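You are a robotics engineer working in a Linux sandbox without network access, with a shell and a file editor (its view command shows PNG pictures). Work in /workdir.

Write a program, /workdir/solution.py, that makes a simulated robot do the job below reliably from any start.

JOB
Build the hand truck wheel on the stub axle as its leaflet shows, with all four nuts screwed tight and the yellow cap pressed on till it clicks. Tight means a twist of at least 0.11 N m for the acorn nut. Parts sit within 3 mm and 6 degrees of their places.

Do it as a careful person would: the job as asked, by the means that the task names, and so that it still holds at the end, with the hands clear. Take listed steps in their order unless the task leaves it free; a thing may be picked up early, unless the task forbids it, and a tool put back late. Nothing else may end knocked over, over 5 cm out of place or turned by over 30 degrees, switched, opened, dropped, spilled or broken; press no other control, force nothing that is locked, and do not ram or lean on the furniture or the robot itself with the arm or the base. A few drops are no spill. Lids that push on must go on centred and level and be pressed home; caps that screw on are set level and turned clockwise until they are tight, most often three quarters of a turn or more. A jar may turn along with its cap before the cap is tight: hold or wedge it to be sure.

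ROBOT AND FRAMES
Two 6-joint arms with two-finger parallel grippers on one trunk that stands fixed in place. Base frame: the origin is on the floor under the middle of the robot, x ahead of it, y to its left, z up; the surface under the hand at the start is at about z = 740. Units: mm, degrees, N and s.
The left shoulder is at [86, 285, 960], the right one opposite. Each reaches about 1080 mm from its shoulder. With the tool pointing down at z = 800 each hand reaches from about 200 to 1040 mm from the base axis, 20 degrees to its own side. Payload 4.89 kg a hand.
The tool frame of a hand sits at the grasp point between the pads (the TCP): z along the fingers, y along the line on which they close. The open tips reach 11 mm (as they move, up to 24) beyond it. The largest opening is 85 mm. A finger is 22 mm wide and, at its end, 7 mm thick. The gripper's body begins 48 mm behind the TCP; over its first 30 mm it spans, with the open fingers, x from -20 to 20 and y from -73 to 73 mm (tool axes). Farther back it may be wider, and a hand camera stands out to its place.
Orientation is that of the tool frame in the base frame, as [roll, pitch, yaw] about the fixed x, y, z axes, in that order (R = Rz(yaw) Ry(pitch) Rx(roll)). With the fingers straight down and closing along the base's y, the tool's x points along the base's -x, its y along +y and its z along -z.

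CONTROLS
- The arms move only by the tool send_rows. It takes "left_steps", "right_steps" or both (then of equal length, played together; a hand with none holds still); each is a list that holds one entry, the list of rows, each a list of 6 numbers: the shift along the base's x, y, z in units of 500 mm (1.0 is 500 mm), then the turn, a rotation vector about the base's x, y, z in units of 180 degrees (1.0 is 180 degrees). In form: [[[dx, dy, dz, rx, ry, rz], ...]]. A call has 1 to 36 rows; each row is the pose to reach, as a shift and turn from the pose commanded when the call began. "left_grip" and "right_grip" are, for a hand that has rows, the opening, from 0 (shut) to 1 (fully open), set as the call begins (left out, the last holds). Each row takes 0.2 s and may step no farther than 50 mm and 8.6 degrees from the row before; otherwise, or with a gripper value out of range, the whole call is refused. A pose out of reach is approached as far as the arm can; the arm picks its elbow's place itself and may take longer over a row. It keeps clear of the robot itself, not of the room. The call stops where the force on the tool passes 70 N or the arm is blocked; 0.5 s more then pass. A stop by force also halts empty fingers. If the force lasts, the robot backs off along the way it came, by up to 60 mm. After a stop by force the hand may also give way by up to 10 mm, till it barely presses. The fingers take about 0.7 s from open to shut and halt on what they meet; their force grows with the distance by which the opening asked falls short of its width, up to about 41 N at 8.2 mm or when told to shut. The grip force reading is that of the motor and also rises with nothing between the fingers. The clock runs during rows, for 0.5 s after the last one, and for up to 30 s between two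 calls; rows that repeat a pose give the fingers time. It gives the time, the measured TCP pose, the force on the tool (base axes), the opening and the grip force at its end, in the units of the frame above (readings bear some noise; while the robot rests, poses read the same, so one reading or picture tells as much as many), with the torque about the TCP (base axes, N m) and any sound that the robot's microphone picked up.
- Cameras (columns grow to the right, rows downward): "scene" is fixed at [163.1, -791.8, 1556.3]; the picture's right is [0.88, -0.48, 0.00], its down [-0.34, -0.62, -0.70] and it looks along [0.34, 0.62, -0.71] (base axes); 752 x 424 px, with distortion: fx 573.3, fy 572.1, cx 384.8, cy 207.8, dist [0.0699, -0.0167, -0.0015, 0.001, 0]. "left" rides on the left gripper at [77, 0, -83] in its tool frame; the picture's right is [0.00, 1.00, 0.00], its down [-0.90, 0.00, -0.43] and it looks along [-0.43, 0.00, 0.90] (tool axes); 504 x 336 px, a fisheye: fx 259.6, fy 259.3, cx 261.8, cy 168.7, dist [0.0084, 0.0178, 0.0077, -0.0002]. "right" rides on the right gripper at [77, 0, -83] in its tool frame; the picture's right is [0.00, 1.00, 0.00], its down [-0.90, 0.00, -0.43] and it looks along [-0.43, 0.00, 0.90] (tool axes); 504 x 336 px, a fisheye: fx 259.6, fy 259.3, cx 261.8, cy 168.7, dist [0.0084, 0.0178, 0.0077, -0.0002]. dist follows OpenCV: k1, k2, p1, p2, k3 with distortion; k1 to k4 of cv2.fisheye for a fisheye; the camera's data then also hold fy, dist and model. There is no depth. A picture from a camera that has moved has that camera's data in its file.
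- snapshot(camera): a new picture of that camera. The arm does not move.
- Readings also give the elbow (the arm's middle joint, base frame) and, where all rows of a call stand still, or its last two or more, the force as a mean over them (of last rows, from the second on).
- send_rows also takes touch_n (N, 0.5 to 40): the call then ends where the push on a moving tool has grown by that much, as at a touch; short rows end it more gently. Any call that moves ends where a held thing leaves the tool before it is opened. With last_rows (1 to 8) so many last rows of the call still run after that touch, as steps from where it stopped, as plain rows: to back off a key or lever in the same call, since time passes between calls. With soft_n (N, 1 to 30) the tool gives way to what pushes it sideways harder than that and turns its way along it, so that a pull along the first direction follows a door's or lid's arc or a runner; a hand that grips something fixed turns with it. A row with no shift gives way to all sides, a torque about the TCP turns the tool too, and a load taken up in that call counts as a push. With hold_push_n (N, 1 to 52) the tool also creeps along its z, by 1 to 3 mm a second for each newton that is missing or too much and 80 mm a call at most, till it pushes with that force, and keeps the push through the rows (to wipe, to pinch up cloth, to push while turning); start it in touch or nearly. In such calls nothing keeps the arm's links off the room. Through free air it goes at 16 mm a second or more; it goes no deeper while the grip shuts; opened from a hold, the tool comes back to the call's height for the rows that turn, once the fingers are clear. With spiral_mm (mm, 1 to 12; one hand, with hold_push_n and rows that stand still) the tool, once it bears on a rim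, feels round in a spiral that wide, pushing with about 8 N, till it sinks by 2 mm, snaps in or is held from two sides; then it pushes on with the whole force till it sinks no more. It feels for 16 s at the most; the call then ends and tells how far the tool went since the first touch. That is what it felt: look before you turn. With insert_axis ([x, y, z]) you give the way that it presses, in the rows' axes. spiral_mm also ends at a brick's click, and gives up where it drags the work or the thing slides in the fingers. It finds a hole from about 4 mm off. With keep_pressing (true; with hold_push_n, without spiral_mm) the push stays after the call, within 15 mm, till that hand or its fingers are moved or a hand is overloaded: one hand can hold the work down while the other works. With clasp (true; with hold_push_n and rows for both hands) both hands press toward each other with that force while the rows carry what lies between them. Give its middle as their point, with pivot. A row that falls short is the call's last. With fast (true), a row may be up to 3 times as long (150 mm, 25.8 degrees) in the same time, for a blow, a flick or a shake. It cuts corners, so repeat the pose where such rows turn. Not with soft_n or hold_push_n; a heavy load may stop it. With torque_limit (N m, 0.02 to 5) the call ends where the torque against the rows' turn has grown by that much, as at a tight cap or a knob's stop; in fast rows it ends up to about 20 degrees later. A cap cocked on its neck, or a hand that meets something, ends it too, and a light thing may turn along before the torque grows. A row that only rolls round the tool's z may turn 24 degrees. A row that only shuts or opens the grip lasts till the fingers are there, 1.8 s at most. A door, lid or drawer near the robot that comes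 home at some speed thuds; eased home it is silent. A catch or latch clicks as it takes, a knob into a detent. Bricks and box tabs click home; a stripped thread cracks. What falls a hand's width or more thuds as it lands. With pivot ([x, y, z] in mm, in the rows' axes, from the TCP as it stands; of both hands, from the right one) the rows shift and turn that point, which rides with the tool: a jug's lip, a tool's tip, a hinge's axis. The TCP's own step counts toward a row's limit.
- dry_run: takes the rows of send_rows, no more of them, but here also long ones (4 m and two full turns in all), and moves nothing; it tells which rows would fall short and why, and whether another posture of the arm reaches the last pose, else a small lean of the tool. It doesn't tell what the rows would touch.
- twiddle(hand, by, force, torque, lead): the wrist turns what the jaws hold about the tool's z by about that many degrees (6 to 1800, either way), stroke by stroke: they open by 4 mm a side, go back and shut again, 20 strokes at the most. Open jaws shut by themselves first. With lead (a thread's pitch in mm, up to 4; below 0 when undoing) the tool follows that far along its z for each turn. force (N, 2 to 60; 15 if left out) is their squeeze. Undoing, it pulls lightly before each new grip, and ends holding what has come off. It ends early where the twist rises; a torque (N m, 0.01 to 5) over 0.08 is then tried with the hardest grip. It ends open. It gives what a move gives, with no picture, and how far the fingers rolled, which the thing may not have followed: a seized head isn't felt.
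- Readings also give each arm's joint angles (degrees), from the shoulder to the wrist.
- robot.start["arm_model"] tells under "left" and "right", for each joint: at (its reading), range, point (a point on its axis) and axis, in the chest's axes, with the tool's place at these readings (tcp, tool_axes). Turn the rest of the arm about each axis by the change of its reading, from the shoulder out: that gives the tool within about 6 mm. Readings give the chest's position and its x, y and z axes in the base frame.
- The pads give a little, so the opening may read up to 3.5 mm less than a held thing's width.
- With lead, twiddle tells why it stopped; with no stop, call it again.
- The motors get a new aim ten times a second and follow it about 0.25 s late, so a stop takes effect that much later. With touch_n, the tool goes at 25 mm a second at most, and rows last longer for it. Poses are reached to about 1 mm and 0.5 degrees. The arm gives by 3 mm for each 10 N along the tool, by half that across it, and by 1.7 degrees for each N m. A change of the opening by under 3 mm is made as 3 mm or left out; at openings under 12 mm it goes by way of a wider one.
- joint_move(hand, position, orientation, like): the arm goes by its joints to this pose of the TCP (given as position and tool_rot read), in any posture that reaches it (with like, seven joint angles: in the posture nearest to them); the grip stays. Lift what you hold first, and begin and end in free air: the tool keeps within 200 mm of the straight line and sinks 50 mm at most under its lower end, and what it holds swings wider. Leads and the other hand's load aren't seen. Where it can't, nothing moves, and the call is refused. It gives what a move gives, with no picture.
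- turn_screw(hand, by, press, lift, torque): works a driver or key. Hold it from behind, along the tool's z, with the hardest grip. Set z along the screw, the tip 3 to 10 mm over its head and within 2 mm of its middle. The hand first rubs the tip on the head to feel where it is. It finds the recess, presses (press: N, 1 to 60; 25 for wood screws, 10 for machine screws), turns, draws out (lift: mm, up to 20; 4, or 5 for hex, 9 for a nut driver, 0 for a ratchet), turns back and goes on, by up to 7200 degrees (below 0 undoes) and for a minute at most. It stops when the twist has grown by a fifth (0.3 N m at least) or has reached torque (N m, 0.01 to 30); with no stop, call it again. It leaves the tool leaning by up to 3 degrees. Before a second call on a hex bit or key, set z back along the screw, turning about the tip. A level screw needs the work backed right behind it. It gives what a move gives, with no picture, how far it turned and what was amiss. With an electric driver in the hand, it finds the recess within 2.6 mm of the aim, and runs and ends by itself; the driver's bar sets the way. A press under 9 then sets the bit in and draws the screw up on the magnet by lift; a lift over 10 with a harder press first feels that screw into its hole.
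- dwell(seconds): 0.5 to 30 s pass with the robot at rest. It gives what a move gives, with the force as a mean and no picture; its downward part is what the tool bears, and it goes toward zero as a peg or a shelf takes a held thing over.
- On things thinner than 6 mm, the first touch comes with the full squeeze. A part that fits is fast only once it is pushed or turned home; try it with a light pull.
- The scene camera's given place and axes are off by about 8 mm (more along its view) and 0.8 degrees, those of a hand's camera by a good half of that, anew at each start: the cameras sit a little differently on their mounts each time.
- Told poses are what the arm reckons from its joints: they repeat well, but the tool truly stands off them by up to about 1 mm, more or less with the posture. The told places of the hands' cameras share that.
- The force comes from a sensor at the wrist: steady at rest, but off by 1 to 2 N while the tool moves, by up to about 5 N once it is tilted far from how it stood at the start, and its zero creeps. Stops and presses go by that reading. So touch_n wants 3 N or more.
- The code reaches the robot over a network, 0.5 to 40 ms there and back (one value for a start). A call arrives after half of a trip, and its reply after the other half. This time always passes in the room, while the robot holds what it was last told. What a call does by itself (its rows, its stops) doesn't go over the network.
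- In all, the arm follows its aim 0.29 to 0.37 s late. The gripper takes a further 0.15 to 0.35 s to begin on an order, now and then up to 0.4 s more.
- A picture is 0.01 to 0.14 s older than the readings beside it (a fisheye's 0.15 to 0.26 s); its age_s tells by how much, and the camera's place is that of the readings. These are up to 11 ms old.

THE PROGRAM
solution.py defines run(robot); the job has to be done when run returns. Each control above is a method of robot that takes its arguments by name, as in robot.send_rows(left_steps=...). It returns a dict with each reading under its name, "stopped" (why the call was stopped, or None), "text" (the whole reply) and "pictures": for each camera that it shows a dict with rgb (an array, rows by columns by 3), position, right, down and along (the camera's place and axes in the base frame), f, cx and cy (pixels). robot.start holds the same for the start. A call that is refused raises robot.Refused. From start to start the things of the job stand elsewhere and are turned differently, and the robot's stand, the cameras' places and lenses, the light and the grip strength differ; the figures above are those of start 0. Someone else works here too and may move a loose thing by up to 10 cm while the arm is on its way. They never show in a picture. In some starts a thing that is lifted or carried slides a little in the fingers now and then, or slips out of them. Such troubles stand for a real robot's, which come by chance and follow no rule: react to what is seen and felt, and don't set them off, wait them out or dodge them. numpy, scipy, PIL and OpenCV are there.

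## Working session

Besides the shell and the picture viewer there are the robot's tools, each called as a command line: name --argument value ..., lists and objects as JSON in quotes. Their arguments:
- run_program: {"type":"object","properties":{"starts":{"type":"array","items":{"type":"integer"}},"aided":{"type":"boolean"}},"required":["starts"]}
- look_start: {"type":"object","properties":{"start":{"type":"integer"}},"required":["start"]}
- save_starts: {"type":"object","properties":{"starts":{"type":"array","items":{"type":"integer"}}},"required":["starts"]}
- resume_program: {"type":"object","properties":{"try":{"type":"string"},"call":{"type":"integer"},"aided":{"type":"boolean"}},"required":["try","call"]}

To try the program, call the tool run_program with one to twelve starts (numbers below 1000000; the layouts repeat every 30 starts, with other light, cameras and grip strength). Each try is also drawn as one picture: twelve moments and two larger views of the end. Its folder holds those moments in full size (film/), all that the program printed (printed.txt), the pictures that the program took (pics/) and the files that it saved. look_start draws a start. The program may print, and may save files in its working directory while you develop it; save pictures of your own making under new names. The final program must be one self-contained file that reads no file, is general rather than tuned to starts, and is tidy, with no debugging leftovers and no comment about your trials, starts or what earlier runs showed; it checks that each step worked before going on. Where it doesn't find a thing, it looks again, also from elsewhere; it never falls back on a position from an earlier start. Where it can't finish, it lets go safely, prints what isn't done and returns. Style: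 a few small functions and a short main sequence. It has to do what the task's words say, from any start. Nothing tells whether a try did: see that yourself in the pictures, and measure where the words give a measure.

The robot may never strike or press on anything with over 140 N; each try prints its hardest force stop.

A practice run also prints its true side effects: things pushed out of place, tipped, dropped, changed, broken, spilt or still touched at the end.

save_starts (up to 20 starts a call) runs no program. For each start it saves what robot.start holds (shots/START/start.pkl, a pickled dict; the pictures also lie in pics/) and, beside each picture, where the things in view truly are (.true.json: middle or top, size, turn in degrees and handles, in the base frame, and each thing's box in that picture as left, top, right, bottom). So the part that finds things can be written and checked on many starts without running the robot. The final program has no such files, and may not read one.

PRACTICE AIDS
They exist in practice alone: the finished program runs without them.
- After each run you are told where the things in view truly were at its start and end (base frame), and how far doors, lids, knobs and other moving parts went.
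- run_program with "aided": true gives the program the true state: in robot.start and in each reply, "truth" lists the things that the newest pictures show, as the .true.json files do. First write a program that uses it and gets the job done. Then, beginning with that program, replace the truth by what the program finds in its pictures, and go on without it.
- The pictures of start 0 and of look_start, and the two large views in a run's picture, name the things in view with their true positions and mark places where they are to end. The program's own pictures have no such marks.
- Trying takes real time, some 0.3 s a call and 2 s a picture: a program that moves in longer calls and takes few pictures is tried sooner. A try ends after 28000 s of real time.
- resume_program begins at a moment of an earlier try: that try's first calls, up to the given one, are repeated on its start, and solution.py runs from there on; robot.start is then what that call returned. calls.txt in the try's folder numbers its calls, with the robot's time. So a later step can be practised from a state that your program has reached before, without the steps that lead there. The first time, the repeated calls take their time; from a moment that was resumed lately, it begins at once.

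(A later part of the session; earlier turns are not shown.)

```bash
cd /workdir; cat src/d_table.py src/e_arm.py
```

```text
# ---------------------------------------------------------------- what stands on the table

def apart(a, b):
    return np.hypot(*np.subtract(a[:2], b[:2]))


@dataclass(eq=False)
class Thing:
    kind: str
    at: np.ndarray
    strength: float = 1.    # how clearly it showed
    pose: tuple = None      # known after a close look

    def overlaps(self, other):
        part, distance = PARTS[self.kind], apart(self.at, other.at)
        return abs(distance - part.wall) < part.radius - part.wall + PARTS[other.kind].radius * .6


class Post(NamedTuple):
    """An obstacle as an upright cylinder; it may be a ring and may hang over the table."""
    x: float
    y: float
    radius: float
    top: float
    hole: float = 0.
    base: float = 0.

    def solids(self, lowest=TABLE):
        """The corners of convex solids that make it up."""
        around, levels = np.arange(0, 360, 30), np.linspace(max(self.base, lowest), self.top, 3)
        return [np.array([(x, y, z) for r in {self.radius, self.hole} for x, y in arc(self.x, self.y, r, r, angles)
                          for z in levels]) for angles in (around[:, None] + (0, 15, 30) if self.hole else [around])]


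def gaps(spheres, posts):
    """How far each sphere (x, y, z, radius) is beside, over and under each post."""
    _, _, radius, top, hole, base = np.transpose(posts)
    distance, z, size = cdist(spheres[:, :2], np.array(posts)[:, :2]), spheres[:, 2:3], spheres[:, 3:]
    beside = np.maximum(distance - radius, np.where(hole, hole - distance, -np.inf))
    return beside - size, z - top - size, base - z - size


def room(spheres, posts):
    return np.max(gaps(spheres, posts), 0).min()


def as_spheres(points, radius=0.):
    return np.pad(np.atleast_2d(points), [(0, 0), (0, 1)], constant_values=radius)


def top_at(posts, point, margin):
    """The height of what stands within margin of the point."""
    return np.array(posts)[gaps(as_spheres(point), posts)[0][0] < margin, 3].max(initial=TABLE)


class Table:
    """The axle's foot, the wheel built so far, the loose things and the other obstacles."""
    REACH = np.array([370., 540.])

    def __init__(self, axle):
        self.axle, self.wheel, self.wheel_yaw = axle, axle, 0.
        self.turned = 0.    # how far the nut in work has been screwed on
        self.things, self.mounted, self.leaflet, self.rests = [], [], [], []

    def stud(self, index):
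        return self.wheel + turn(Z, self.wheel_yaw) @ STUDS[index]

    def site(self, step):
        if step.stud is not None:
            return self.stud(step.stud) + step.seat * Z
        return (self.wheel if step.kind in ('tire', 'rim') else self.axle) + step.seat * Z

    def find_wheel(self, view, hidden=None):
        """Measures by all but a hidden stud how the wheel, which spins freely, stands; False if it can't."""
        def match(bodies, yaw, spans):
            return fit([view], bodies, self.site(HUB), turn(Z, yaw), errors((.6, .6, 0), (0, 0, 3)), spans)

        nuts = [step.stud for step in self.mounted if step.stud is not None]
        bare = [stud for i, stud in enumerate(PARTS['hub'].bodies[1:]) if i not in (*nuts, hidden)]
        bodies = bare + [SCREWED_NUTS[i] for i in nuts]
        foot, R, _, sharpness = max((match(bodies, self.wheel_yaw + change, (6, 3, 2)) for change in range(-40, 41, 5)),
                                    key=lambda result: result[3])
        if sharpness < 1.1:
            return False
        if bare:
            foot, R, *_ = match(bare, heading(R[:, 0]), (4, 3, 2))
        self.wheel, self.wheel_yaw = foot - HUB.seat * Z, heading(R[:, 0])
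        return True

    def find_leaflet(self, view):
        plan = Plan([view], self.axle + 300 * X, (170, 380))
        paper = plan.largest(plan.colours[..., GREY] > .6, 10)
        if len(paper) < 3000:
            raise Trouble('the leaflet is not in sight')
        ends = [paper[(paper[:, 0] + side * .4 * paper[:, 1]).argmin()] for side in (1, -1)]
        along = unit(ends[1] - ends[0])
        self.leaflet = [Post(*(foot + np.cross(along, Z) * depth)[:2], 14, TABLE + min(2 * depth + 10, 270))
                        for foot in np.linspace(ends[0] + 12 * along, ends[1] - 12 * along, 22)
                        for depth in range(12, 190, 22)]

    def is_false_nut(self, thing):
        """Whether what looks like a loose nut is the axle, a bolt, a stud or a nut on a stud."""
        tops = [self.axle + AXLE_HEIGHT * Z, *(self.axle + bolt + 14 * Z for bolt in BOLTS)]
        tops += [self.stud(index) + 92 * Z for index in range(4) if HUB in self.mounted]
        return thing.kind == 'nut' and any(apart(thing.at, top) < 9.5 and thing.at[2] < top[2] + 6 for top in tops)

    def wheel_posts(self):
        x, y, _ = self.axle
        posts = [Post(x, y, 8, TABLE + AXLE_HEIGHT), Post(x, y, 15, TABLE + 14)]
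        posts += [Post(x + dx, y + dy, 8, TABLE + 13) for dx, dy, _ in BOLTS]
        posts += [Post(x + dx, y + dy, 13, TABLE + 8) for dx in range(-40, 41, 20) for dy in range(-60, 61, 20)]
        for step in self.mounted:
            part, (x, y, z) = PARTS[step.kind], self.site(step)
            outline = OUTLINES.get(step.kind, [(part.radius, 0, part.height, 0)])
            posts += [Post(x, y, radius, z + top, hole, z + base) for radius, base, top, hole in outline]
            posts += [Post(*self.stud(index)[:2], 4.5, z + 52, 0, z + 35) for index in range(4) if step is HUB]
        return posts

    def loose_posts(self, sizes=(False, True), without=None):
        return [Post(*t.at[:2], max(part.radius, 12) + 1, TABLE + 54 if part.large else t.at[2] + 13, 49 * bool(part.wall))
                for t in self.things if (part := PARTS[t.kind]).large in sizes and t is not without]

    def posts(self, without=None):
        """All obstacles, or all but one thing and the loose thing or rest that it lies on."""
        loose = [post for post in self.loose_posts(without=without) + self.rests
                 if not (without and post.radius > 20 and post.hole <= apart(post, without.at) < post.radius)]
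        return np.array(self.wheel_posts() + self.leaflet + loose)

    def supports(self, kind):
        """What a loose part of this kind may lie on."""
        return self.wheel_posts() + self.rests + ([] if PARTS[kind].large else self.loose_posts([True]))

    def admits(self, kind, foot, R):
        """Whether a part may lie like this: it neither floats nor is sunk into the wheel or the leaflet."""
        part = PARTS[kind]
        points = part.points(foot, R)
        under = top_at(self.supports(kind), points.mean(0), part.radius + 6)
        return (TABLE - 6 < lowest(part, foot, R) < under + 8 + 50 * part.large
                and room(as_spheres(points), self.wheel_posts() + self.leaflet) > -4.5)

    def floor(self):
        """The height that clears any loose thing, wherever it may have been put."""
        return TABLE + (68 if self.loose_posts([True]) else 40)

    def add(self, thing):
        """Lists the thing in place of others of its size that were thought to be there."""
        part = PARTS[thing.kind]
        self.things = [thing] + [other for other in self.things if PARTS[other.kind].large != part.large
                                 or apart(other.at, thing.at) > part.radius * .6 + 10]

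    def note(self, views, middle, reach, large):
        """Replaces the large or the small things round middle by those that the views show."""
        middle = np.array([*middle[:2], TABLE + 11])
        hiding = self.wheel_posts() + self.leaflet + ([] if large else self.loose_posts([True]))
        plan = Plan(views, middle, reach + (130 if large else 30), [solid for post in hiding for solid in post.solids()])

        def covered(point):
            cell = np.round((point - plan.points[0, 0])[:2] / plan.CELL).astype(int)
            return (np.all(abs(point - middle)[:2] < reach) and (large or plan.seen[tuple(cell)])
                    and np.all(abs(point - self.axle)[:2] < self.REACH + 60 * large))

        self.things = [t for t in self.things if PARTS[t.kind].large != large or not covered(t.at)]
        found = [Thing(kind, point, strength) for kind, part in PARTS.items() if part.large == large
                 for strength, point in plan.spots(part) if covered(point)]
        for thing in sorted(found, key=lambda t: -t.strength):
            if not any(other.overlaps(thing) for other in self.things if PARTS[other.kind].large >= large):
                self.things.append(thing)

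    def spots(self, views, kind, middle, reach, least=.18):
        """What may be this kind of part round middle, on the table or on top of something, the clearest first."""
        part, wheel, below = PARTS[kind], self.wheel_posts(), self.supports(kind)
        low, high = min(part.height / 2, part.radius), max(part.height / 2, min(part.radius, 16)) + 9
        found, best = [], []
        for z in np.arange(TABLE + low, top_at(below, middle, reach + part.radius) + high, 6):
            hiding = [solid for post in wheel if post.top > z + 15 or post.radius < 10 and not part.large
                      for solid in post.solids(top_at(wheel, post[:3], -10) if post.radius < 10 else TABLE)]
            plan = Plan(views, np.array([*middle[:2], z]), reach + part.radius * 1.2 + 12, hiding)
            found += [Thing(kind, point, strength) for strength, point in plan.spots(part, least)
                      if apart(point, middle) < reach and z < top_at(below, point, part.radius) + high
                      and (part.large or room(as_spheres(point), wheel) > low - 6)
                      and room(as_spheres(point), self.leaflet) > 5]
        for thing in sorted(found, key=lambda t: -t.strength):
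            if all(np.linalg.norm(thing.at - other.at) > part.radius + 8 for other in best):
                best.append(thing)
        return [thing for thing in best if not self.is_false_nut(thing)]

    def free_spots(self, part, near):
        """Points of the table with room round the part and off the wheel's place, the nearest first."""
        grid = [self.axle + (dx, dy, 0) for dx in range(-210, 261, 25) for dy in range(-450, 451, 25)]
        posts = self.posts()
        return sorted((spot for spot in grid if apart(spot, self.axle) > WHEEL_ROOM + 10 + part.radius
                       and (np.hypot(*(posts[:, :2] - spot[:2]).T) - posts[:, 2]).min() > part.radius + 30),
                      key=lambda spot: apart(spot, near))


# ---------------------------------------------------------------- the arms

@dataclass
class Hold:
    """A part's width and pose in the hand."""
    kind: str
    width: float
    foot: np.ndarray
    R: np.ndarray
    feel: float = 0.            # how far above or below their aim the tips may find the floor
    leeway: float = 0.          # how much higher the tips may stay where something is in their way
    next_grip: tuple = (0, 0)   # yaw and lean of the grip that follows if it is put down
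    excess: float = 2.5         # by how much the fingers may halt early

    def tool_pose(self, foot, R):
        tool = R @ self.R.T
        return foot - tool @ self.foot, tool


def clearance(spheres, others):
    return (cdist(spheres[:, :3], others[:, :3]) - spheres[:, 3:] - others[:, 3]).min()


def hand_spheres(at, tool, gap, hold=None):
    """The fingers, the palm, the camera and what is held as rows of (x, y, z, radius)."""
    slices = finger_slices(gap)
    corners = np.vstack([*slices, *(slices[1:] + slices[:-1]) / 2])
    points = [corners * scale for scale in product((1, .5, 0), (1, -1), (1,))]
    if hold:
        part = PARTS[hold.kind]
        shell = [(x, y, z) for r in (part.radius, part.radius / 2) for z in (0, part.height)
                 for x, y in arc(0, 0, r, r, range(0, 360, 20))]
        points.append(shell @ hold.R.T + hold.foot)
    local = np.vstack([as_spheres(np.vstack(points)), (80, 0, -100, 32), *((0, 0, z, 42) for z in (-105, -145, -185))])
    return np.column_stack([local[:, :3] @ tool.T + at, local[:, 3]])


class Arm:
    """One arm; at and tool are the pose that it was last told to take."""
    ROLL, UPPER_ARM, FOREARM = 168, 425, 392

    def __init__(self, robot, side):
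        self.robot, self.side, self.sign = robot, side, 1 if side == 'right' else -1
        self.base = np.array([60., -420. * self.sign, 960.])
        self.rest = np.array([450., -520. * self.sign, 1100.])
        self.other = self.spheres(self.rest, down(), 85) * [1, -1, 1, 1]
        self.reply, self.mount, self.hold, self.heard = robot.start, np.zeros(6), None, ''
        self.at, self.tool = self.measured()
        self.way_out = []       # the poses that lead out from under an overhang

    def read(self, name):
        return np.array(self.reply[f'{self.side}_{name}'], float)

    def measured(self):
        return self.read('position'), Rotation.from_euler('xyz', self.read('tool_rot'), degrees=True).as_matrix()

    def wrist(self, at, z):
        """The three wrist joints' places, the last one first, for a tool that points along z."""
        last = at - 242 * z
        slant = np.degrees(np.arcsin(min(1, 134 / apart(last, self.base))))
        side = turn(Z, heading(last - self.base) - self.sign * slant) @ Y
        middle = last - 100 * unit(np.cross(z, side))
        return last, middle, middle - self.sign * 134 * side

    def roll(self, at, tool):
        """The last joint's angle."""
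        last, middle, _ = self.wrist(at, tool[:, 2])
        return -heading((middle - last) @ tool)

    def limbs(self, at, tool):
        """Spheres along the upper arm, the forearm and the wrist."""
        last, middle, first = self.wrist(at, tool[:, 2])
        length, ahead = np.linalg.norm(first - self.base), unit(first - self.base)
        along = min((length ** 2 + self.UPPER_ARM ** 2 - self.FOREARM ** 2) / (2 * length), self.UPPER_ARM)
        elbow = self.base + along * ahead + (self.UPPER_ARM ** 2 - along ** 2) ** .5 * unit(Z - ahead[2] * ahead)
        points = [*np.linspace(self.base, elbow, 7) + middle - first, *np.linspace(elbow, first, 8), middle, last]
        return np.column_stack([points, [80, *[65] * 7, *[50] * 6, 65, 65, 65]])

    def spheres(self, at, tool, gap, hold=None):
        return np.vstack([hand_spheres(at, tool, gap, hold), self.limbs(at, tool)])

    def reaches(self, at, tool, rise=80):
        """Whether the arm can take this pose, rise from it and open the hand without meeting the robot."""
        stretch = self.wrist(at, tool[:, 2])[2] - self.base
        if (np.linalg.norm(stretch) < 180 or np.linalg.norm(stretch + rise * Z * (stretch[2] > -40)) > 802
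                or abs(self.roll(at, tool)) > self.ROLL):
            return False
        hand, limbs = hand_spheres(at, tool, 85), self.limbs(at, tool)
        return clearance(hand, limbs[:-2]) > 10 and clearance(np.vstack([hand, limbs]), self.other) > 25

    def rows(self, poses):
        """The poses as rows, whose turns go on past half a circle."""
        rows, last = [], np.zeros(3)
        for at, tool in poses:
            spin = turn_between(self.tool, tool)
            last = min(spin, spin - 360 * unit(spin), key=lambda way: np.linalg.norm(way - last))
            rows.append([*((at - self.at) / 500), *(last / 180)])
        return {f'{self.side}_steps': [rows]}

    def play(self, poses, step=45., twist=8.3, grip=None, **options):
        """Goes through the poses in rows of at most step and twist; False if it was stopped."""
        rows, (at, tool) = [], (self.at, self.tool)
        for next_at, next_tool in poses:
            spin = turn_between(tool, next_tool)
            count = int(max(np.linalg.norm(next_at - at) / step, np.linalg.norm(spin) / twist) - .001) + 1
            rows += [(at + (next_at - at) * t, turn(spin, t) @ tool) for t in np.arange(1, count + 1) / count]
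            at, tool = next_at, next_tool
        if grip is not None:
            options[f'{self.side}_grip'] = grip / 85
        for first in range(0, len(rows), 36):
            batch = rows[first:first + 36]
            self.reply = self.robot.send_rows(**self.rows(batch), **options)
            self.heard += str(self.reply.get('heard') or '')
            short = self.reply['stopped'] or 'out of reach' in self.reply['text']
            if 'touch_n' in options and 'changed by' in (self.reply['stopped'] or ''):
                way = unit(batch[-1][0] - self.at)
                self.at = self.at + way * ((self.read('position') - self.at) @ way)
            else:
                self.at, self.tool = self.measured() if short or 'hold_push_n' in options else batch[-1]
            self.check_hold()
            if short:
                return False
        return True

    def check_hold(self):
        if self.hold and ('left the tool' in (self.reply['stopped'] or '')
                          or self.read('finger_gap') < self.hold.width * .7):
            lost, self.hold = Thing(self.hold.kind, self.at + self.tool @ self.hold.foot), None
            raise Dropped(f'the {lost.kind} slipped out of the fingers', lost)

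    def move(self, poses, **options):
        """Plays poses in free air."""
        if not self.play(poses, **options):
            raise Trouble(f'the {self.side} arm did not get through')
        at, tool = self.measured()
        if np.linalg.norm(at - self.at) > 2.5:      # it had given way to a push
            self.at, self.tool = at, tool
            self.play(poses[-1:])
        else:
            self.at, self.tool = (self.at + at) / 2, turn(turn_between(self.tool, tool), .5) @ self.tool

    def way(self, corner, at, tool, count):
        """Poses by way of a corner to a pose, such that the last joint keeps within its range."""
        stops, poses = np.array([self.at, corner, at]), []
        gone = np.cumsum([0, *np.linalg.norm(np.diff(stops, axis=0), axis=1) + 1e-6])
        rolls = np.linspace(self.roll(self.at, self.tool), self.roll(at, tool), count)
        for t, roll in zip(np.linspace(0, 1, count), rolls):
            point = np.array([np.interp(t * gone[-1], gone, values) for values in stops.T])
            z = unit(self.tool[:, 2] * (1 - t) + tool[:, 2] * t)
            last, middle, _ = self.wrist(point, z)
            x = turn(z, roll) @ unit(middle - last)
            poses.append((point, np.column_stack([x, np.cross(z, x), z])))
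        return poses

    def route(self, corner, at, tool, gap, posts, floor, step, twist):
        """That way, raised over the floor and the posts, and what it costs."""
        rough = self.way(corner, at, tool, 9)
        rows = max(max(np.linalg.norm(q - p) / step, np.linalg.norm(turn_between(R, S)) / twist)
                   for (p, R), (q, S) in zip(rough, rough[1:]))
        way, heights = self.way(corner, at, tool, int(rows * 8.4) + 2), []
        ends = np.vstack([self.spheres(*pose, gap, self.hold) for pose in (way[0], way[-1])])
        margin = np.where(posts[:, 3] > TABLE + 120, np.minimum(np.max(gaps(ends, posts), 0).min(0) - 4, 25), 25)
        for point, R in way:
            spheres = self.spheres(point, R, gap, self.hold)
            beside, over, _ = gaps(spheres, posts)
            heights.append(point[2] + max((15 - over[beside < margin]).max(initial=0),
                                          floor - (spheres[:, 2] - spheres[:, 3]).min()))
        poses = [(np.array([*point[:2], max(heights[max(i - 1, 0):i + 2])]), R) for i, (point, R) in enumerate(way)]
        length = np.linalg.norm(np.diff([self.at, *(point for point, _ in poses), at], axis=0), axis=1).sum()
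        return length + 1000 * sum(not self.reaches(*pose, rise=0) for pose in poses), poses

    def travel(self, at, tool, posts=np.zeros((0, 6)), floor=TABLE, grip=None, hover=0 * Z):
        """Goes up, across and down to hover by a pose, straight or round a corner on the robot's side."""
        if self.way_out:
            self.move(self.way_out)
            self.way_out = []
        pace = dict(step=35, twist=8.3) if self.hold else dict(step=50, twist=20)
        near, far = sorted([self.at, over := at + hover], key=lambda point: point[0])
        gap = max(self.read('finger_gap'), grip or 0)
        _, poses = min((self.route(corner, over, tool, gap, posts, floor, **pace)
                        for corner in (near, np.array([near[0], *far[1:]]))), key=lambda route: route[0])
        trial = [*poses[::len(poses) // 32 + 1], poses[-1], (at, tool)]
        if 'every row is in reach' not in self.robot.dry_run(**self.rows(trial))['text']:
            raise Unreachable(f'the {self.side} arm cannot get there')
        if grip is not None and poses[0][0][2] > self.at[2] + 5:
            self.move(poses[:1])
        self.move([poses[0], *poses, poses[-1], (over, tool)], grip=grip, fast=not self.hold, **pace)

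    def spin(self, degrees, twist=23.5, **options):
        """Rolls the hand; clockwise, seen from behind it, counts as more."""
        angles = np.linspace(0, degrees, int(abs(degrees) / twist) + 2)[1:]
        return self.play([(self.at, self.tool @ turn(Z, angle)) for angle in angles], twist=24, **options)

    def grip(self, opening):
        self.play([(self.at, self.tool)], grip=opening)
        return self.read('finger_gap')

    def lower(self, depth, touch, careful=(), way=-Z):
        """Goes down until a touch, gently near the careful depths and the end; returns how far it got."""
        start, levels = self.at, [0.]
        while levels[-1] < depth:
            gently = any(abs(levels[-1] + 3 - level) < 6 for level in (*careful, depth))
            levels.append(min(levels[-1] + (2 if gently else 5), depth))
        self.play([(start + level * way, self.tool) for level in levels[1:] or levels], touch_n=touch)
        return (self.read('position') - start) @ way

    def look(self):
        picture = self.robot.snapshot(camera=self.side)['pictures'][self.side]
        return View(picture, self.mount, *self.measured(), self.read('finger_gap'))
```

```bash
cd /workdir; cat src/f_cell.py src/g_job.py
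```

```text
# ---------------------------------------------------------------- finding and fetching parts

def grip_at(kind, foot, frame, lean, height, shift=0., floor=TABLE - .5, width=None, **traits):
    """(tool point, tool, hold) for fingers that close along the frame's y and lean from its z, the
    low corner of their tips at a height over the foot and not under the floor."""
    part, tool = PARTS[kind], frame @ down(0, lean)
    width = width or part.width
    slack = (kind != 'washer') * np.array([np.clip(lean / 6, -5, 5), 0, 11 * abs(np.sin(np.radians(lean)))])
    tip = foot + frame @ (slack + [shift, part.wall, height])
    tip[2] = max(tip[2], floor + 11 * abs(tool[2, 0]))
    at = tip - tool[:, 2] * tip_reach(width)
    return at, tool, Hold(kind, width, (foot - at) @ tool, tool.T @ frame, **traits)


def grips(kind, foot, R, cramped):
    """Ways to grip a part as (detour, tool point, tool, hold); no detour means straight along its axis."""
    part, floor = PARTS[kind], lowest(PARTS[kind], foot, R)
    slants = [*product((0, -15, 15, -30, 30), (0, -5, 5) if cramped else (0,)), (-45, 0), (-60, -2)]
    if tilt(R) < 60:
        spins = range(0, 360, 90 if part.studs else 60 if kind == 'nut' else 15)
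        if tilt(R) > 8 and not part.studs:
            spins = heading(R[2]), heading(R[2]) + 180
        for spin, (lean, shift) in product(spins, slants):
            height = min(part.tips, 1.5) if lean and not part.large else part.tips
            yield abs(lean) / 2 + abs(shift), *grip_at(kind, foot, R @ turn(Z, spin), lean, height, shift,
                                                       leeway=max(.6 * part.height - height, 0))
    elif tilt(R) < 120:
        top = foot + R[:, 2] * part.height
        for (end, frame), lean in product([(foot, R), (top, R @ turn(X, 180))][:1 + part.two_sided], (-65, -55)):
            yield 1, *grip_at(kind, end, frame @ turn(Z, heading(frame[2])), lean, 2.5, floor=floor + 1.5, feel=2.5)
        # Where it cannot be stood up from here, it is first laid down elsewhere.
        under = np.array([*(foot + top)[:2] / 2, floor])
        for spin, (lean, shift) in product((0, 90, 180, 270), slants):
            yield 60 + spin % 180 / 3 + abs(shift), *grip_at(
                kind, under, turn(Z, heading(foot - top) + spin), lean, 4.5, shift, feel=5.5, excess=5.5,
                width=part.height if spin % 180 else part.width, leeway=1.4 * part.radius - 4, next_grip=(-spin, 25))
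    elif not part.large:
        # What is upside down is first laid on its side.
        for frame in (turn(Z, yaw) @ turn(Y, -90) for yaw in range(0, 360, 30)):
            side = foot + R[:, 2] * part.height / 2 - frame[:, 2] * part.radius
            yield 1, *grip_at(kind, side, frame, -65, 2.5, floor=floor + 1.5, feel=2.5, excess=5.5, leeway=5,
                              next_grip=(0, 25))


def approach(at, tool, widths, posts):
    """How far the hand has to rise to stay clear of the posts as it shuts, and from where it comes in."""
    beside, over, under = gaps(np.vstack([hand_spheres(at, tool, width) for width in widths]), posts)
    overhang = np.any((beside < 3) & (under > 0))
    return -over[(beside < 1) & (under <= 0)].min(initial=0), -70 * tool[:, 2] if overhang else 25 * Z


def cheapest(options):
    """The options whose first item, the cost, is finite, the cheapest first."""
    return sorted((option for option in options if option[0] < np.inf), key=lambda option: option[0])


class Cell:
    """The two arms at the table; one works while the other rests."""

    def __init__(self, robot):
        self.arms = self.right, self.left = Arm(robot, 'right'), Arm(robot, 'left')
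        self.busy, self.table, self.lost = self.right, None, None
        self.setbacks, self.random = 0, np.random.default_rng(0)

    def go(self, arm, at, tool, grip=None, hover=0 * Z):
        around = (self.table.posts(), self.table.floor()) if self.table else ()
        for other in self.arms:
            if other is not arm and np.linalg.norm(other.at - other.rest) > 20:
                other.travel(other.rest, down(), *around)
        self.busy = arm
        arm.travel(at, tool, *around, grip=grip, hover=hover)

    def effort(self, arm, at, tool, gap, posts, least_room=-8):
        """What speaks against a pose. After setbacks chance has a say, so that other poses get tried."""
        if not arm.reaches(at, tool):
            return np.inf
        spheres = arm.spheres(at, tool, gap)
        free, over_table = room(spheres, posts), spheres[:, 2] - spheres[:, 3] - TABLE
        if free < least_room or np.any(over_table < np.where(spheres[:, 3], 8, -2)):
            return np.inf
        return (180 - tilt(tool) + 5 * max(15 - free, 0) + 15 * (arm is not self.busy)
                + abs(arm.roll(at, tool) - arm.roll(arm.at, arm.tool)) / 20
                + self.random.uniform(0, 10 * min(self.setbacks, 4)))

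    def find_stand(self):
        for at in ([540, -130, 1060], [620, -330, 1060], [620, 100, 1060]):
            self.go(self.right, np.array(at, float), down(), 85)
            plan = Plan([self.right.look()], np.array([650, at[1], TABLE + 8]), (250, 330))
            plate = cv2.blur(plan.colours[..., BLUE], (int(140 / plan.CELL) + 1, int(100 / plan.CELL) + 1))
            if plate.max() > .6:
                return plan.points[plate > plate.max() - .02].mean(0) - 8 * Z
        raise Trouble('the stub axle is not in sight')

    def calibrate(self, arm, doubt):
        """Fits the stand and the camera's mount to views from all round; returns the axle's foot."""
        aim, views, poses = self.table.axle + 8 * Z, [], []
        for yaw in range(-160, 180, 60):
            tools = [down(yaw, lean) for lean in (0, 20, -20)]
            options = [(aim - tool @ [-30, 0, 142], tool) for tool in tools]
            poses += cheapest((self.effort(arm, *pose, 85, self.table.posts()), *pose) for pose in options)[:1]
        for _, at, tool in sorted(poses, key=lambda pose: arm.roll(*pose[1:])):
            with suppress(Unreachable):
                self.go(arm, at, tool, 85)
                views.append(arm.look())
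        arm.mount[:] = 0
        freedom = np.diag([doubt, doubt, 0, 0, 0, 1, 4, 4, 4, .5, .5, .5])
        foot, _, _, sharpness = fit(views, STAND, self.table.axle, np.eye(3), freedom, (20, 12, 8, 5, 3, 3, 2, 2))
        if sharpness < 1.35:
            raise Trouble('the stub axle does not show clearly')
        return foot

    def overview(self):
        views = []
        for (arm, dy), (dx, lean) in product([(self.left, 330), (self.right, -330), (self.right, 0)], [(-72, -12), (90, 10)]):
            shift = self.random.uniform(-40, 40) * (self.setbacks > 0)
            with suppress(Unreachable):
                self.go(arm, self.table.axle + [dx, dy + shift, 300], down(shift / 2, lean), 85)
                views.append(arm.look())
        return views

    def list_things(self, views):
        for large in (True, False):
            self.table.note(views, self.table.axle, self.table.REACH, large)

    def survey(self):
        """Finds the axle, the leaflet and the parts."""
        table = self.table = Table(self.find_stand())
        views = self.overview()
        table.find_leaflet(views[-1])
        table.axle = table.wheel = self.calibrate(self.right, 6)
        self.calibrate(self.left, .5)
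        table.find_leaflet(views[-1])
        self.list_things(views)
        table.rests = [Post(*thing.at[:2], 25, TABLE + 14) for thing in table.things if thing.kind == 'washer']
        return True

    def look_at(self, point, distance):
        """Two views of the point, a quarter turn apart."""
        options, posts = [], self.table.posts()

        def cost_of(arm, at, tool):
            sight = as_spheres(np.linspace(point, at + tool @ CAMERA, 16)[1:], 3)
            return self.effort(arm, at, tool, 85, posts) + 50 * (room(sight, posts[posts[:, 2] > 30]) < 0)

        for arm, yaw, lean, away, quarter in product(self.arms, range(0, 360, 45), (0, -20, 20, -40, 40),
                                                     (distance, distance + 50), (90, -90)):
            tool = down(yaw, lean)
            at, other = point - away * tool[:, 2], tool @ turn(Z, quarter)
            if arm.reaches(at, tool) and abs(arm.roll(at, tool) + quarter) < arm.ROLL:
                cost = cost_of(arm, at, tool) + cost_of(arm, at, other)
                options.append((cost + 40 * (arm is self.left) + away, arm, at, tool, quarter))
        for _, arm, at, tool, quarter in cheapest(options)[:30]:
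            with suppress(Unreachable):
                self.go(arm, at, tool, 85)
                first = arm.look()
                arm.spin(quarter)
                return [first, arm.look()]
        raise Trouble('there is no room to look at a part')

    def examine(self, thing, kind):
        """Looks closely at a listed thing and its neighbours; returns it if it is of this kind or a twin."""
        part = PARTS[kind]
        views = self.look_at(thing.at, 62 + .9 * part.radius)
        self.table.things.remove(thing)
        if part.large:
            self.table.note(views, thing.at, 160, True)
        self.table.note(views, thing.at, 120, False)
        guesses = [guess for twin in twins(kind)
                   for guess in self.table.spots(views, twin, thing.at, 25 + part.radius / 3, .1)[:2]]
        if result := recognise(views, guesses, self.table.admits):
            kind, foot, R = result
            found = Thing(kind, foot + R[:, 2] * PARTS[kind].height / 2, pose=(foot, R))
            if not self.table.is_false_nut(found):
                self.table.add(found)
                return found

    def look_for_lost(self):
        """Lists what may be the dropped part, on the table or on top of something."""
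        lost, self.lost, part = self.lost, None, PARTS[self.lost.kind]
        views = self.look_at(np.array([*lost.at[:2], min(lost.at[2], TABLE + 40)]), 150)
        self.table.note(views, lost.at, 200, part.large)
        known = [thing.at for thing in self.table.things if thing.kind in twins(lost.kind)]
        self.table.things += [spot for spot in self.table.spots(views, lost.kind, lost.at, 130)
                              if all(apart(spot.at, at) > 20 for at in known)][:3]

    def doubt(self, thing, kind):
        """What speaks against looking at the thing for this kind; other colours count after setbacks only."""
        if thing.kind in twins(kind):
            in_the_way = np.interp(apart(thing.at, self.table.axle), [60, 110, WHEEL_ROOM, 200], [1.2, .3, .3, 0])
            return (apart(thing.at, self.busy.at) / 2000 + .3 * (thing.kind != kind) - in_the_way
                    - min(thing.strength, .75))
        alike = PARTS[thing.kind].large == PARTS[kind].large
        return self.random.uniform(1, 2) - thing.strength if alike and self.setbacks > 1 else np.inf

    def find(self, kind):
        """A loose part of this kind, with its pose."""
        if self.lost:
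            self.look_for_lost()
        tried = [self.table.site(step) + PARTS[step.kind].height / 2 * Z for step in self.table.mounted
                 if step.kind in twins(kind)]
        for _ in range(8):
            likely = cheapest((self.doubt(thing, kind), thing) for thing in self.table.things
                              if all(np.linalg.norm(thing.at - at) > 20 for at in tried))
            if not likely:
                break
            tried.append(likely[0][1].at)
            found = self.examine(likely[0][1], kind)
            if found and found.kind == kind:
                return found
        self.list_things(self.overview())
        self.lost = Thing(kind, self.table.axle + turn(Z, 137 * self.setbacks) @ [85, 0, 8])    # under the wheel
        raise Trouble(f'no {kind} found')

    def places(self, arm, hold, near):
        """Tool poses that set the held part on a free spot where the right hand gets at it well."""
        part, posts = PARTS[hold.kind], self.table.posts()
        spots = [spot for spot in self.table.free_spots(part, near) if 380 < apart(spot, self.right.base) < 840]
        for first in range(0, len(spots), 12):
            options = []
            for spot, yaw in product(spots[first:first + 12], range(0, 360, 30)):
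                at, tool = hold.tool_pose(spot, turn(Z, yaw))
                if (cost := self.effort(arm, at + 5 * Z, tool, hold.width + 14, posts, 8)) < np.inf:
                    again = grip_at(hold.kind, spot, turn(Z, yaw + hold.next_grip[0]), hold.next_grip[1], max(part.tips, 2))
                    cost += self.effort(self.right, *again[:2], part.width + 40, posts)
                    options.append((cost + apart(spot, near) / 10, at, tool))
            yield from (option[1:] for option in cheapest(options)[:4])

    def reach_for(self, thing, aside):
        """Brings an open hand to the best grip: (arm, where it hovers, hold, whether that hold serves for mounting)."""
        table, part, options = self.table, PARTS[thing.kind], []
        posts, wheel = table.posts(without=thing), np.array(table.wheel_posts())
        cramped = not part.large and (self.setbacks > 1 or apart(thing.at, table.axle) < 130)
        for (detour, at, tool, hold), spare in product(grips(thing.kind, *thing.pose, cramped), (19, 11, 6)[:2 + cramped]):
            opening = hold.width + spare + 6 * bool(part.wall)
            rise, hover = approach(at, tool, (opening, hold.width), wheel)
            for arm in self.arms if rise < hold.leeway + 1 else ():
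                ready = arm is self.right and not detour and not aside and rise < 3
                cost = self.effort(arm, at + rise * Z, tool, opening, posts) + 50 * (not ready) + detour - spare
                options.append((cost + 12 * rise, arm, at, rise, tool, hold, opening, hover, ready))
        for _, arm, at, rise, tool, hold, opening, hover, ready in cheapest(options)[:30]:
            if ready or next(self.places(arm, hold, thing.at), None):
                with suppress(Unreachable):
                    self.go(arm, at + rise * Z, tool, opening, hover)
                    hold.foot -= rise * tool[2]
                    return arm, hover, hold, ready
        raise Trouble(f'there is no way to grip the {thing.kind}')

    def take(self, thing, aside=False):
        """Picks the thing up. True if the right hand now holds it ready to be mounted; otherwise it
        has been put on a free spot, upright if that could be done."""
        thing.strength = 0.
        arm, hover, hold, ready = self.reach_for(thing, aside)
        depth, way, opening, aim = np.linalg.norm(hover), -unit(hover), arm.read('finger_gap'), arm.at - hover
        arm.way_out = [(arm.at, arm.tool)] if hover[:2].any() else []
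        if arm.lower(depth + hold.feel, 6, way=way) < depth - 4 - hold.feel:
            raise Trouble(f'the fingers met something over the {thing.kind}')
        if not -4 < arm.grip(0) - hold.width < hold.excess:
            arm.grip(opening)
            raise Trouble(f'the fingers missed the {thing.kind}')
        hold.foot += (aim - arm.read('position')) @ way * way @ arm.tool
        arm.hold = hold
        self.table.things.remove(thing)
        if not ready:
            self.put_down(arm)
        return ready

    def put_down(self, arm):
        for at, tool in self.places(arm, arm.hold, arm.at):
            with suppress(Unreachable):
                self.go(arm, at, tool, hover=14 * Z)
                return self.let_go(arm, 16)
        raise Trouble(f'there is no room for the {arm.hold.kind}')

    def let_go(self, arm, depth):
        """Lowers what the hand holds until it rests, and opens the fingers."""
        arm.lower(depth, 4)
        hold, arm.hold, part = arm.hold, None, PARTS[arm.hold.kind]
        arm.grip(hold.width + 14)
        self.table.add(Thing(hold.kind, arm.at + arm.tool @ (hold.foot + hold.R[:, 2] * part.height / 2)))

    def recover(self, trouble):
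        """Empties the hand after a setback."""
        print(trouble.args[0])
        self.setbacks, arm = self.setbacks + 1, self.busy
        if isinstance(trouble, Dropped):
            self.lost = trouble.args[1]
            arm.grip(PARTS[self.lost.kind].width + 10)
        try:
            if arm.hold and self.setbacks % 4:
                self.put_down(arm)
            elif arm.hold:
                self.let_go(arm, 170)
        except Trouble as further:
            self.recover(further)

    def persist(self, action, *arguments, attempts=30):
        """Repeats the action until it reports success; False if it never does."""
        self.setbacks = 0
        for _ in range(attempts):
            try:
                if action(*arguments):
                    return True
            except Trouble as trouble:
                self.recover(trouble)
        return False


# ---------------------------------------------------------------- building the wheel

def make_room(cell):
    """Moves off one small part that the wheel would hide; True once none is left."""
    if cell.lost:
        cell.look_for_lost()
    for thing in sorted(cell.table.things, key=lambda thing: -thing.strength):
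        if thing.kind in ('nut', 'washer', 'cap') and 50 < apart(thing.at, cell.table.axle) < WHEEL_ROOM:
            if (found := cell.examine(thing, thing.kind)) and found.kind != 'sleeve':
                cell.take(found, aside=True)
            return False
    return True


def check_seat(view, hold, at, tool):
    """Corrects the hold by a picture, for the part may have slid or tipped in the fingers."""
    part, results = PARTS[hold.kind], []
    doubt = errors((1, .3, 1.5), (1.5 if part.wall else .5, 2, 3 * part.studs), tool)
    for slide in range(0, min(int(part.height - part.tips), 13), 4):
        foot, R, _, sharpness = fit([view], part.bodies, at + tool @ (hold.foot + slide * Z), tool @ hold.R, doubt)
        results.append((sharpness - slide / 80, foot, R))
    _, foot, R = max(results, key=lambda result: result[0])
    hold.foot, hold.R = (foot - at) @ tool, tool.T @ R


def aim(cell, step):
    """Holds the part over its site, checks in a picture how it sits in the fingers and lines it up."""
    arm, table, hold = cell.right, cell.table, cell.right.hold

    def pose(quarter):
        over = np.array([*table.site(step)[:2], TABLE + AXLE_HEIGHT + 15])
        return hold.tool_pose(over, turn(Z, table.wheel_yaw + quarter))

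    quarter = min((0, 90, 180, 270), key=lambda q: cell.effort(arm, *pose(q), hold.width, table.posts()))
    cell.go(arm, *pose(quarter))
    view = arm.look()
    check_seat(view, hold, *arm.measured())
    if step.stud is not None and not table.find_wheel(view):
        raise Trouble('the studs do not show clearly')
    arm.move([pose(quarter)])


def foot_height(arm):
    at, tool = arm.measured()
    return (at + tool @ arm.hold.foot)[2] - TABLE


def slip_on(arm, step):
    """Lowers the held part onto the axle or stud as far as it or the fingers go."""
    def sink():
        arm.lower(foot_height(arm) - goal + (4 if step.drive else 1.5), 7, [foot_height(arm) - step.entry])

    def stuck():
        return foot_height(arm) > (goal + step.entry) / 2

    goal = max(step.seat + step.drive, step.ledge - arm.hold.foot[2] + tip_reach(arm.hold.width))
    over, arm.heard = arm.at - (foot_height(arm) - step.entry) * Z, ''
    sink()
    if step.kind == 'tire':     # held by one side, it would cock in a spiral
        for shift in arc(0, 0, 1.6, 1.6, range(0, 600, 100)):
            if stuck():
                arm.move([(over + [*shift, 0], arm.tool)])
                sink()
    elif stuck():
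        arm.play([(arm.at, arm.tool)], hold_push_n=10, spiral_mm=4)
    if stuck() or step.kind == 'nut' and foot_height(arm) < goal - 3:
        raise Trouble(f'the {step.kind} does not go on')


def press_home(arm):
    arm.lower(9, 19)
    if 'snap' not in arm.heard and 'click' not in arm.heard:
        raise Trouble('the cap did not click')


def tighten(arm, idle):
    """Nudges the nut on until the twist over idle is ample or forces the fingers apart, then eases off.
    True if the nut is tight."""
    twists, most, gap = [], 0., arm.read('finger_gap')
    for nudge in range(14):
        arm.spin(2.5)
        twists.append(arm.read('wrist_torque')[2] - idle)
        most, forced = max(most, sum(twists[-3:]) / 3), arm.read('finger_gap') > gap + 1
        if most > AMPLE or forced or nudge > 2 and most < .04 or arm.roll(arm.at, arm.tool) > arm.ROLL + 3:
            break
    for _ in range(4):
        if arm.read('wrist_torque')[2] - idle > .06:
            arm.spin(-2.5)
    return most > (TIGHT if forced else AMPLE)


def screw_down(arm, table, step):
    """Turns the nut in the fingers clockwise, stroke by stroke, until it is down and tight."""
    at, thread = table.site(step) + (11.5 + tip_reach(13)) * Z, step.drive / PITCH * 360
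    idle = []
    while table.turned < 2 * thread:
        arm.grip(21)
        arm.move([(at, arm.tool)])
        arm.spin(-60 * ((arm.roll(arm.at, arm.tool) + arm.ROLL) // 60))
        idle.append(arm.read('wrist_torque')[2])
        start = arm.roll(arm.at, arm.tool)
        if abs(arm.grip(0) - PARTS['nut'].width) > 3:
            raise Trouble('the nut is not between the fingers')
        stroke = 60 * ((arm.ROLL - start) // 60)
        quick = np.clip(thread - 300 - table.turned, 0, stroke)
        free = ((not quick or arm.spin(quick, torque_limit=.08))
                and (quick == stroke or arm.spin(stroke - quick, 6, torque_limit=.06)))
        tight = not free and tighten(arm, np.mean(idle[-5:]))
        table.turned += arm.roll(arm.at, arm.tool) - start
        if tight and table.turned < thread - 300:
            raise Trouble('the nut binds before it is down')
        if tight:
            return
    raise Trouble('the nut does not get tight')


def look_down(cell, step):
    arm, table, part = cell.right, cell.table, PARTS[step.kind]
    height = max(TABLE + step.seat + part.height + 45 + .7 * part.radius, TABLE + AXLE_HEIGHT + 30)
    at, tools = np.array([*table.site(step)[:2], height]), [down(table.wheel_yaw + yaw) for yaw in (0, 90, 180, 270)]
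    cell.go(arm, at, min(tools, key=lambda tool: cell.effort(arm, at, tool, 85, table.posts())), 85)
    return arm.look()


def is_on(cell, step, colour=0.):
    """Looks whether the part is on its site, with at least this much of its colour showing."""
    view, table, part = look_down(cell, step), cell.table, PARTS[step.kind]
    if HUB in table.mounted:
        table.find_wheel(view, step.stud)
    site, doubt = table.site(step), errors((.7, .7, 2 + step.drive / 3), (1.5, 1.5, 4 * part.studs))
    foot, R, _, sharpness = fit([view], part.bodies, site, turn(Z, table.wheel_yaw), doubt)
    return (sharpness > .9 and view.colour_share(part, foot, R) >= colour
            and apart(foot, site) < 4 and -6 < foot[2] - site[2] < 6 + step.drive and tilt(R) < 7)


def grip_on_site(cell, step):
    """Grips a part that is on its site but not driven home; False if the fingers miss it."""
    arm, table, part = cell.right, cell.table, PARTS[step.kind]
    foot = table.site(step) + step.drive * Z
    poses = [grip_at(step.kind, foot, turn(Z, table.wheel_yaw + yaw), 0, part.tips)[:2] for yaw in (0, 90, 180, 270)]
    cell.go(arm, *min(poses, key=lambda pose: abs(arm.roll(*pose))), part.width + 12, hover=25 * Z)
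    if arm.lower(25, 6) > 21 and abs(arm.grip(0) - part.width) < 2.5:
        return True
    arm.grip(part.width + 12)
    return False


def has_fallen_on(cell, step):
    """Whether a part that was lost is on its site; if it has yet to be driven home, it is gripped there."""
    if not is_on(cell, step, PARTS[step.kind].shows):
        return False
    return grip_on_site(cell, step) if step.drive else cell.lost and apart(cell.lost.at, cell.table.site(step)) < 25


def mount(cell, step):
    """One attempt at a step; True if the part is on."""
    arm, table = cell.right, cell.table
    if not (cell.setbacks and has_fallen_on(cell, step)):
        if not cell.take(cell.find(step.kind)):
            return False
        table.turned = 0.
        aim(cell, step)
        slip_on(arm, step)
    arm.hold, cell.lost = None, Thing(step.kind, table.site(step))
    try:
        if step.kind == 'cap':
            press_home(arm)
        elif step.kind == 'nut':
            screw_down(arm, table, step)
    finally:
        arm.grip(PARTS[step.kind].width + 9)
    if not step.drive and not is_on(cell, step):
        raise Trouble(f'the {step.kind} is not in its place')
    table.mounted.append(step)
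    cell.lost, table.turned = None, 0.
    return True


def straighten(cell):
    """Turns the wheel by its rim towards the way that it stands in the leaflet; True once it does."""
    if not cell.table.find_wheel(look_down(cell, RIM)):
        raise Trouble('the wheel does not show clearly')
    off = (cell.table.wheel_yaw + 45) % 90 - 45
    if abs(off) > 2 and grip_on_site(cell, RIM):
        cell.right.spin(off, 4, torque_limit=.3)
        cell.right.grip(PARTS['rim'].width + 9)
        cell.table.wheel_yaw -= off
    return abs(off) <= 2


def withdraw(cell):
    for arm in cell.arms:
        cell.persist(lambda: cell.go(arm, arm.rest, down()) or True, attempts=2)


def run(robot):
    cell, steps = Cell(robot), list(STEPS)
    if cell.persist(cell.survey, attempts=3):
        while steps:
            if steps[0].kind in ('hub', 'tire'):
                cell.persist(make_room, cell)
            if not cell.persist(mount, cell, steps[0]):
                break
            steps.pop(0)
    if not steps:
        cell.persist(straighten, cell, attempts=4)
    withdraw(cell)
    print('Not done: ' + ', '.join(step.kind for step in steps) if steps else 'The wheel is built.')
```

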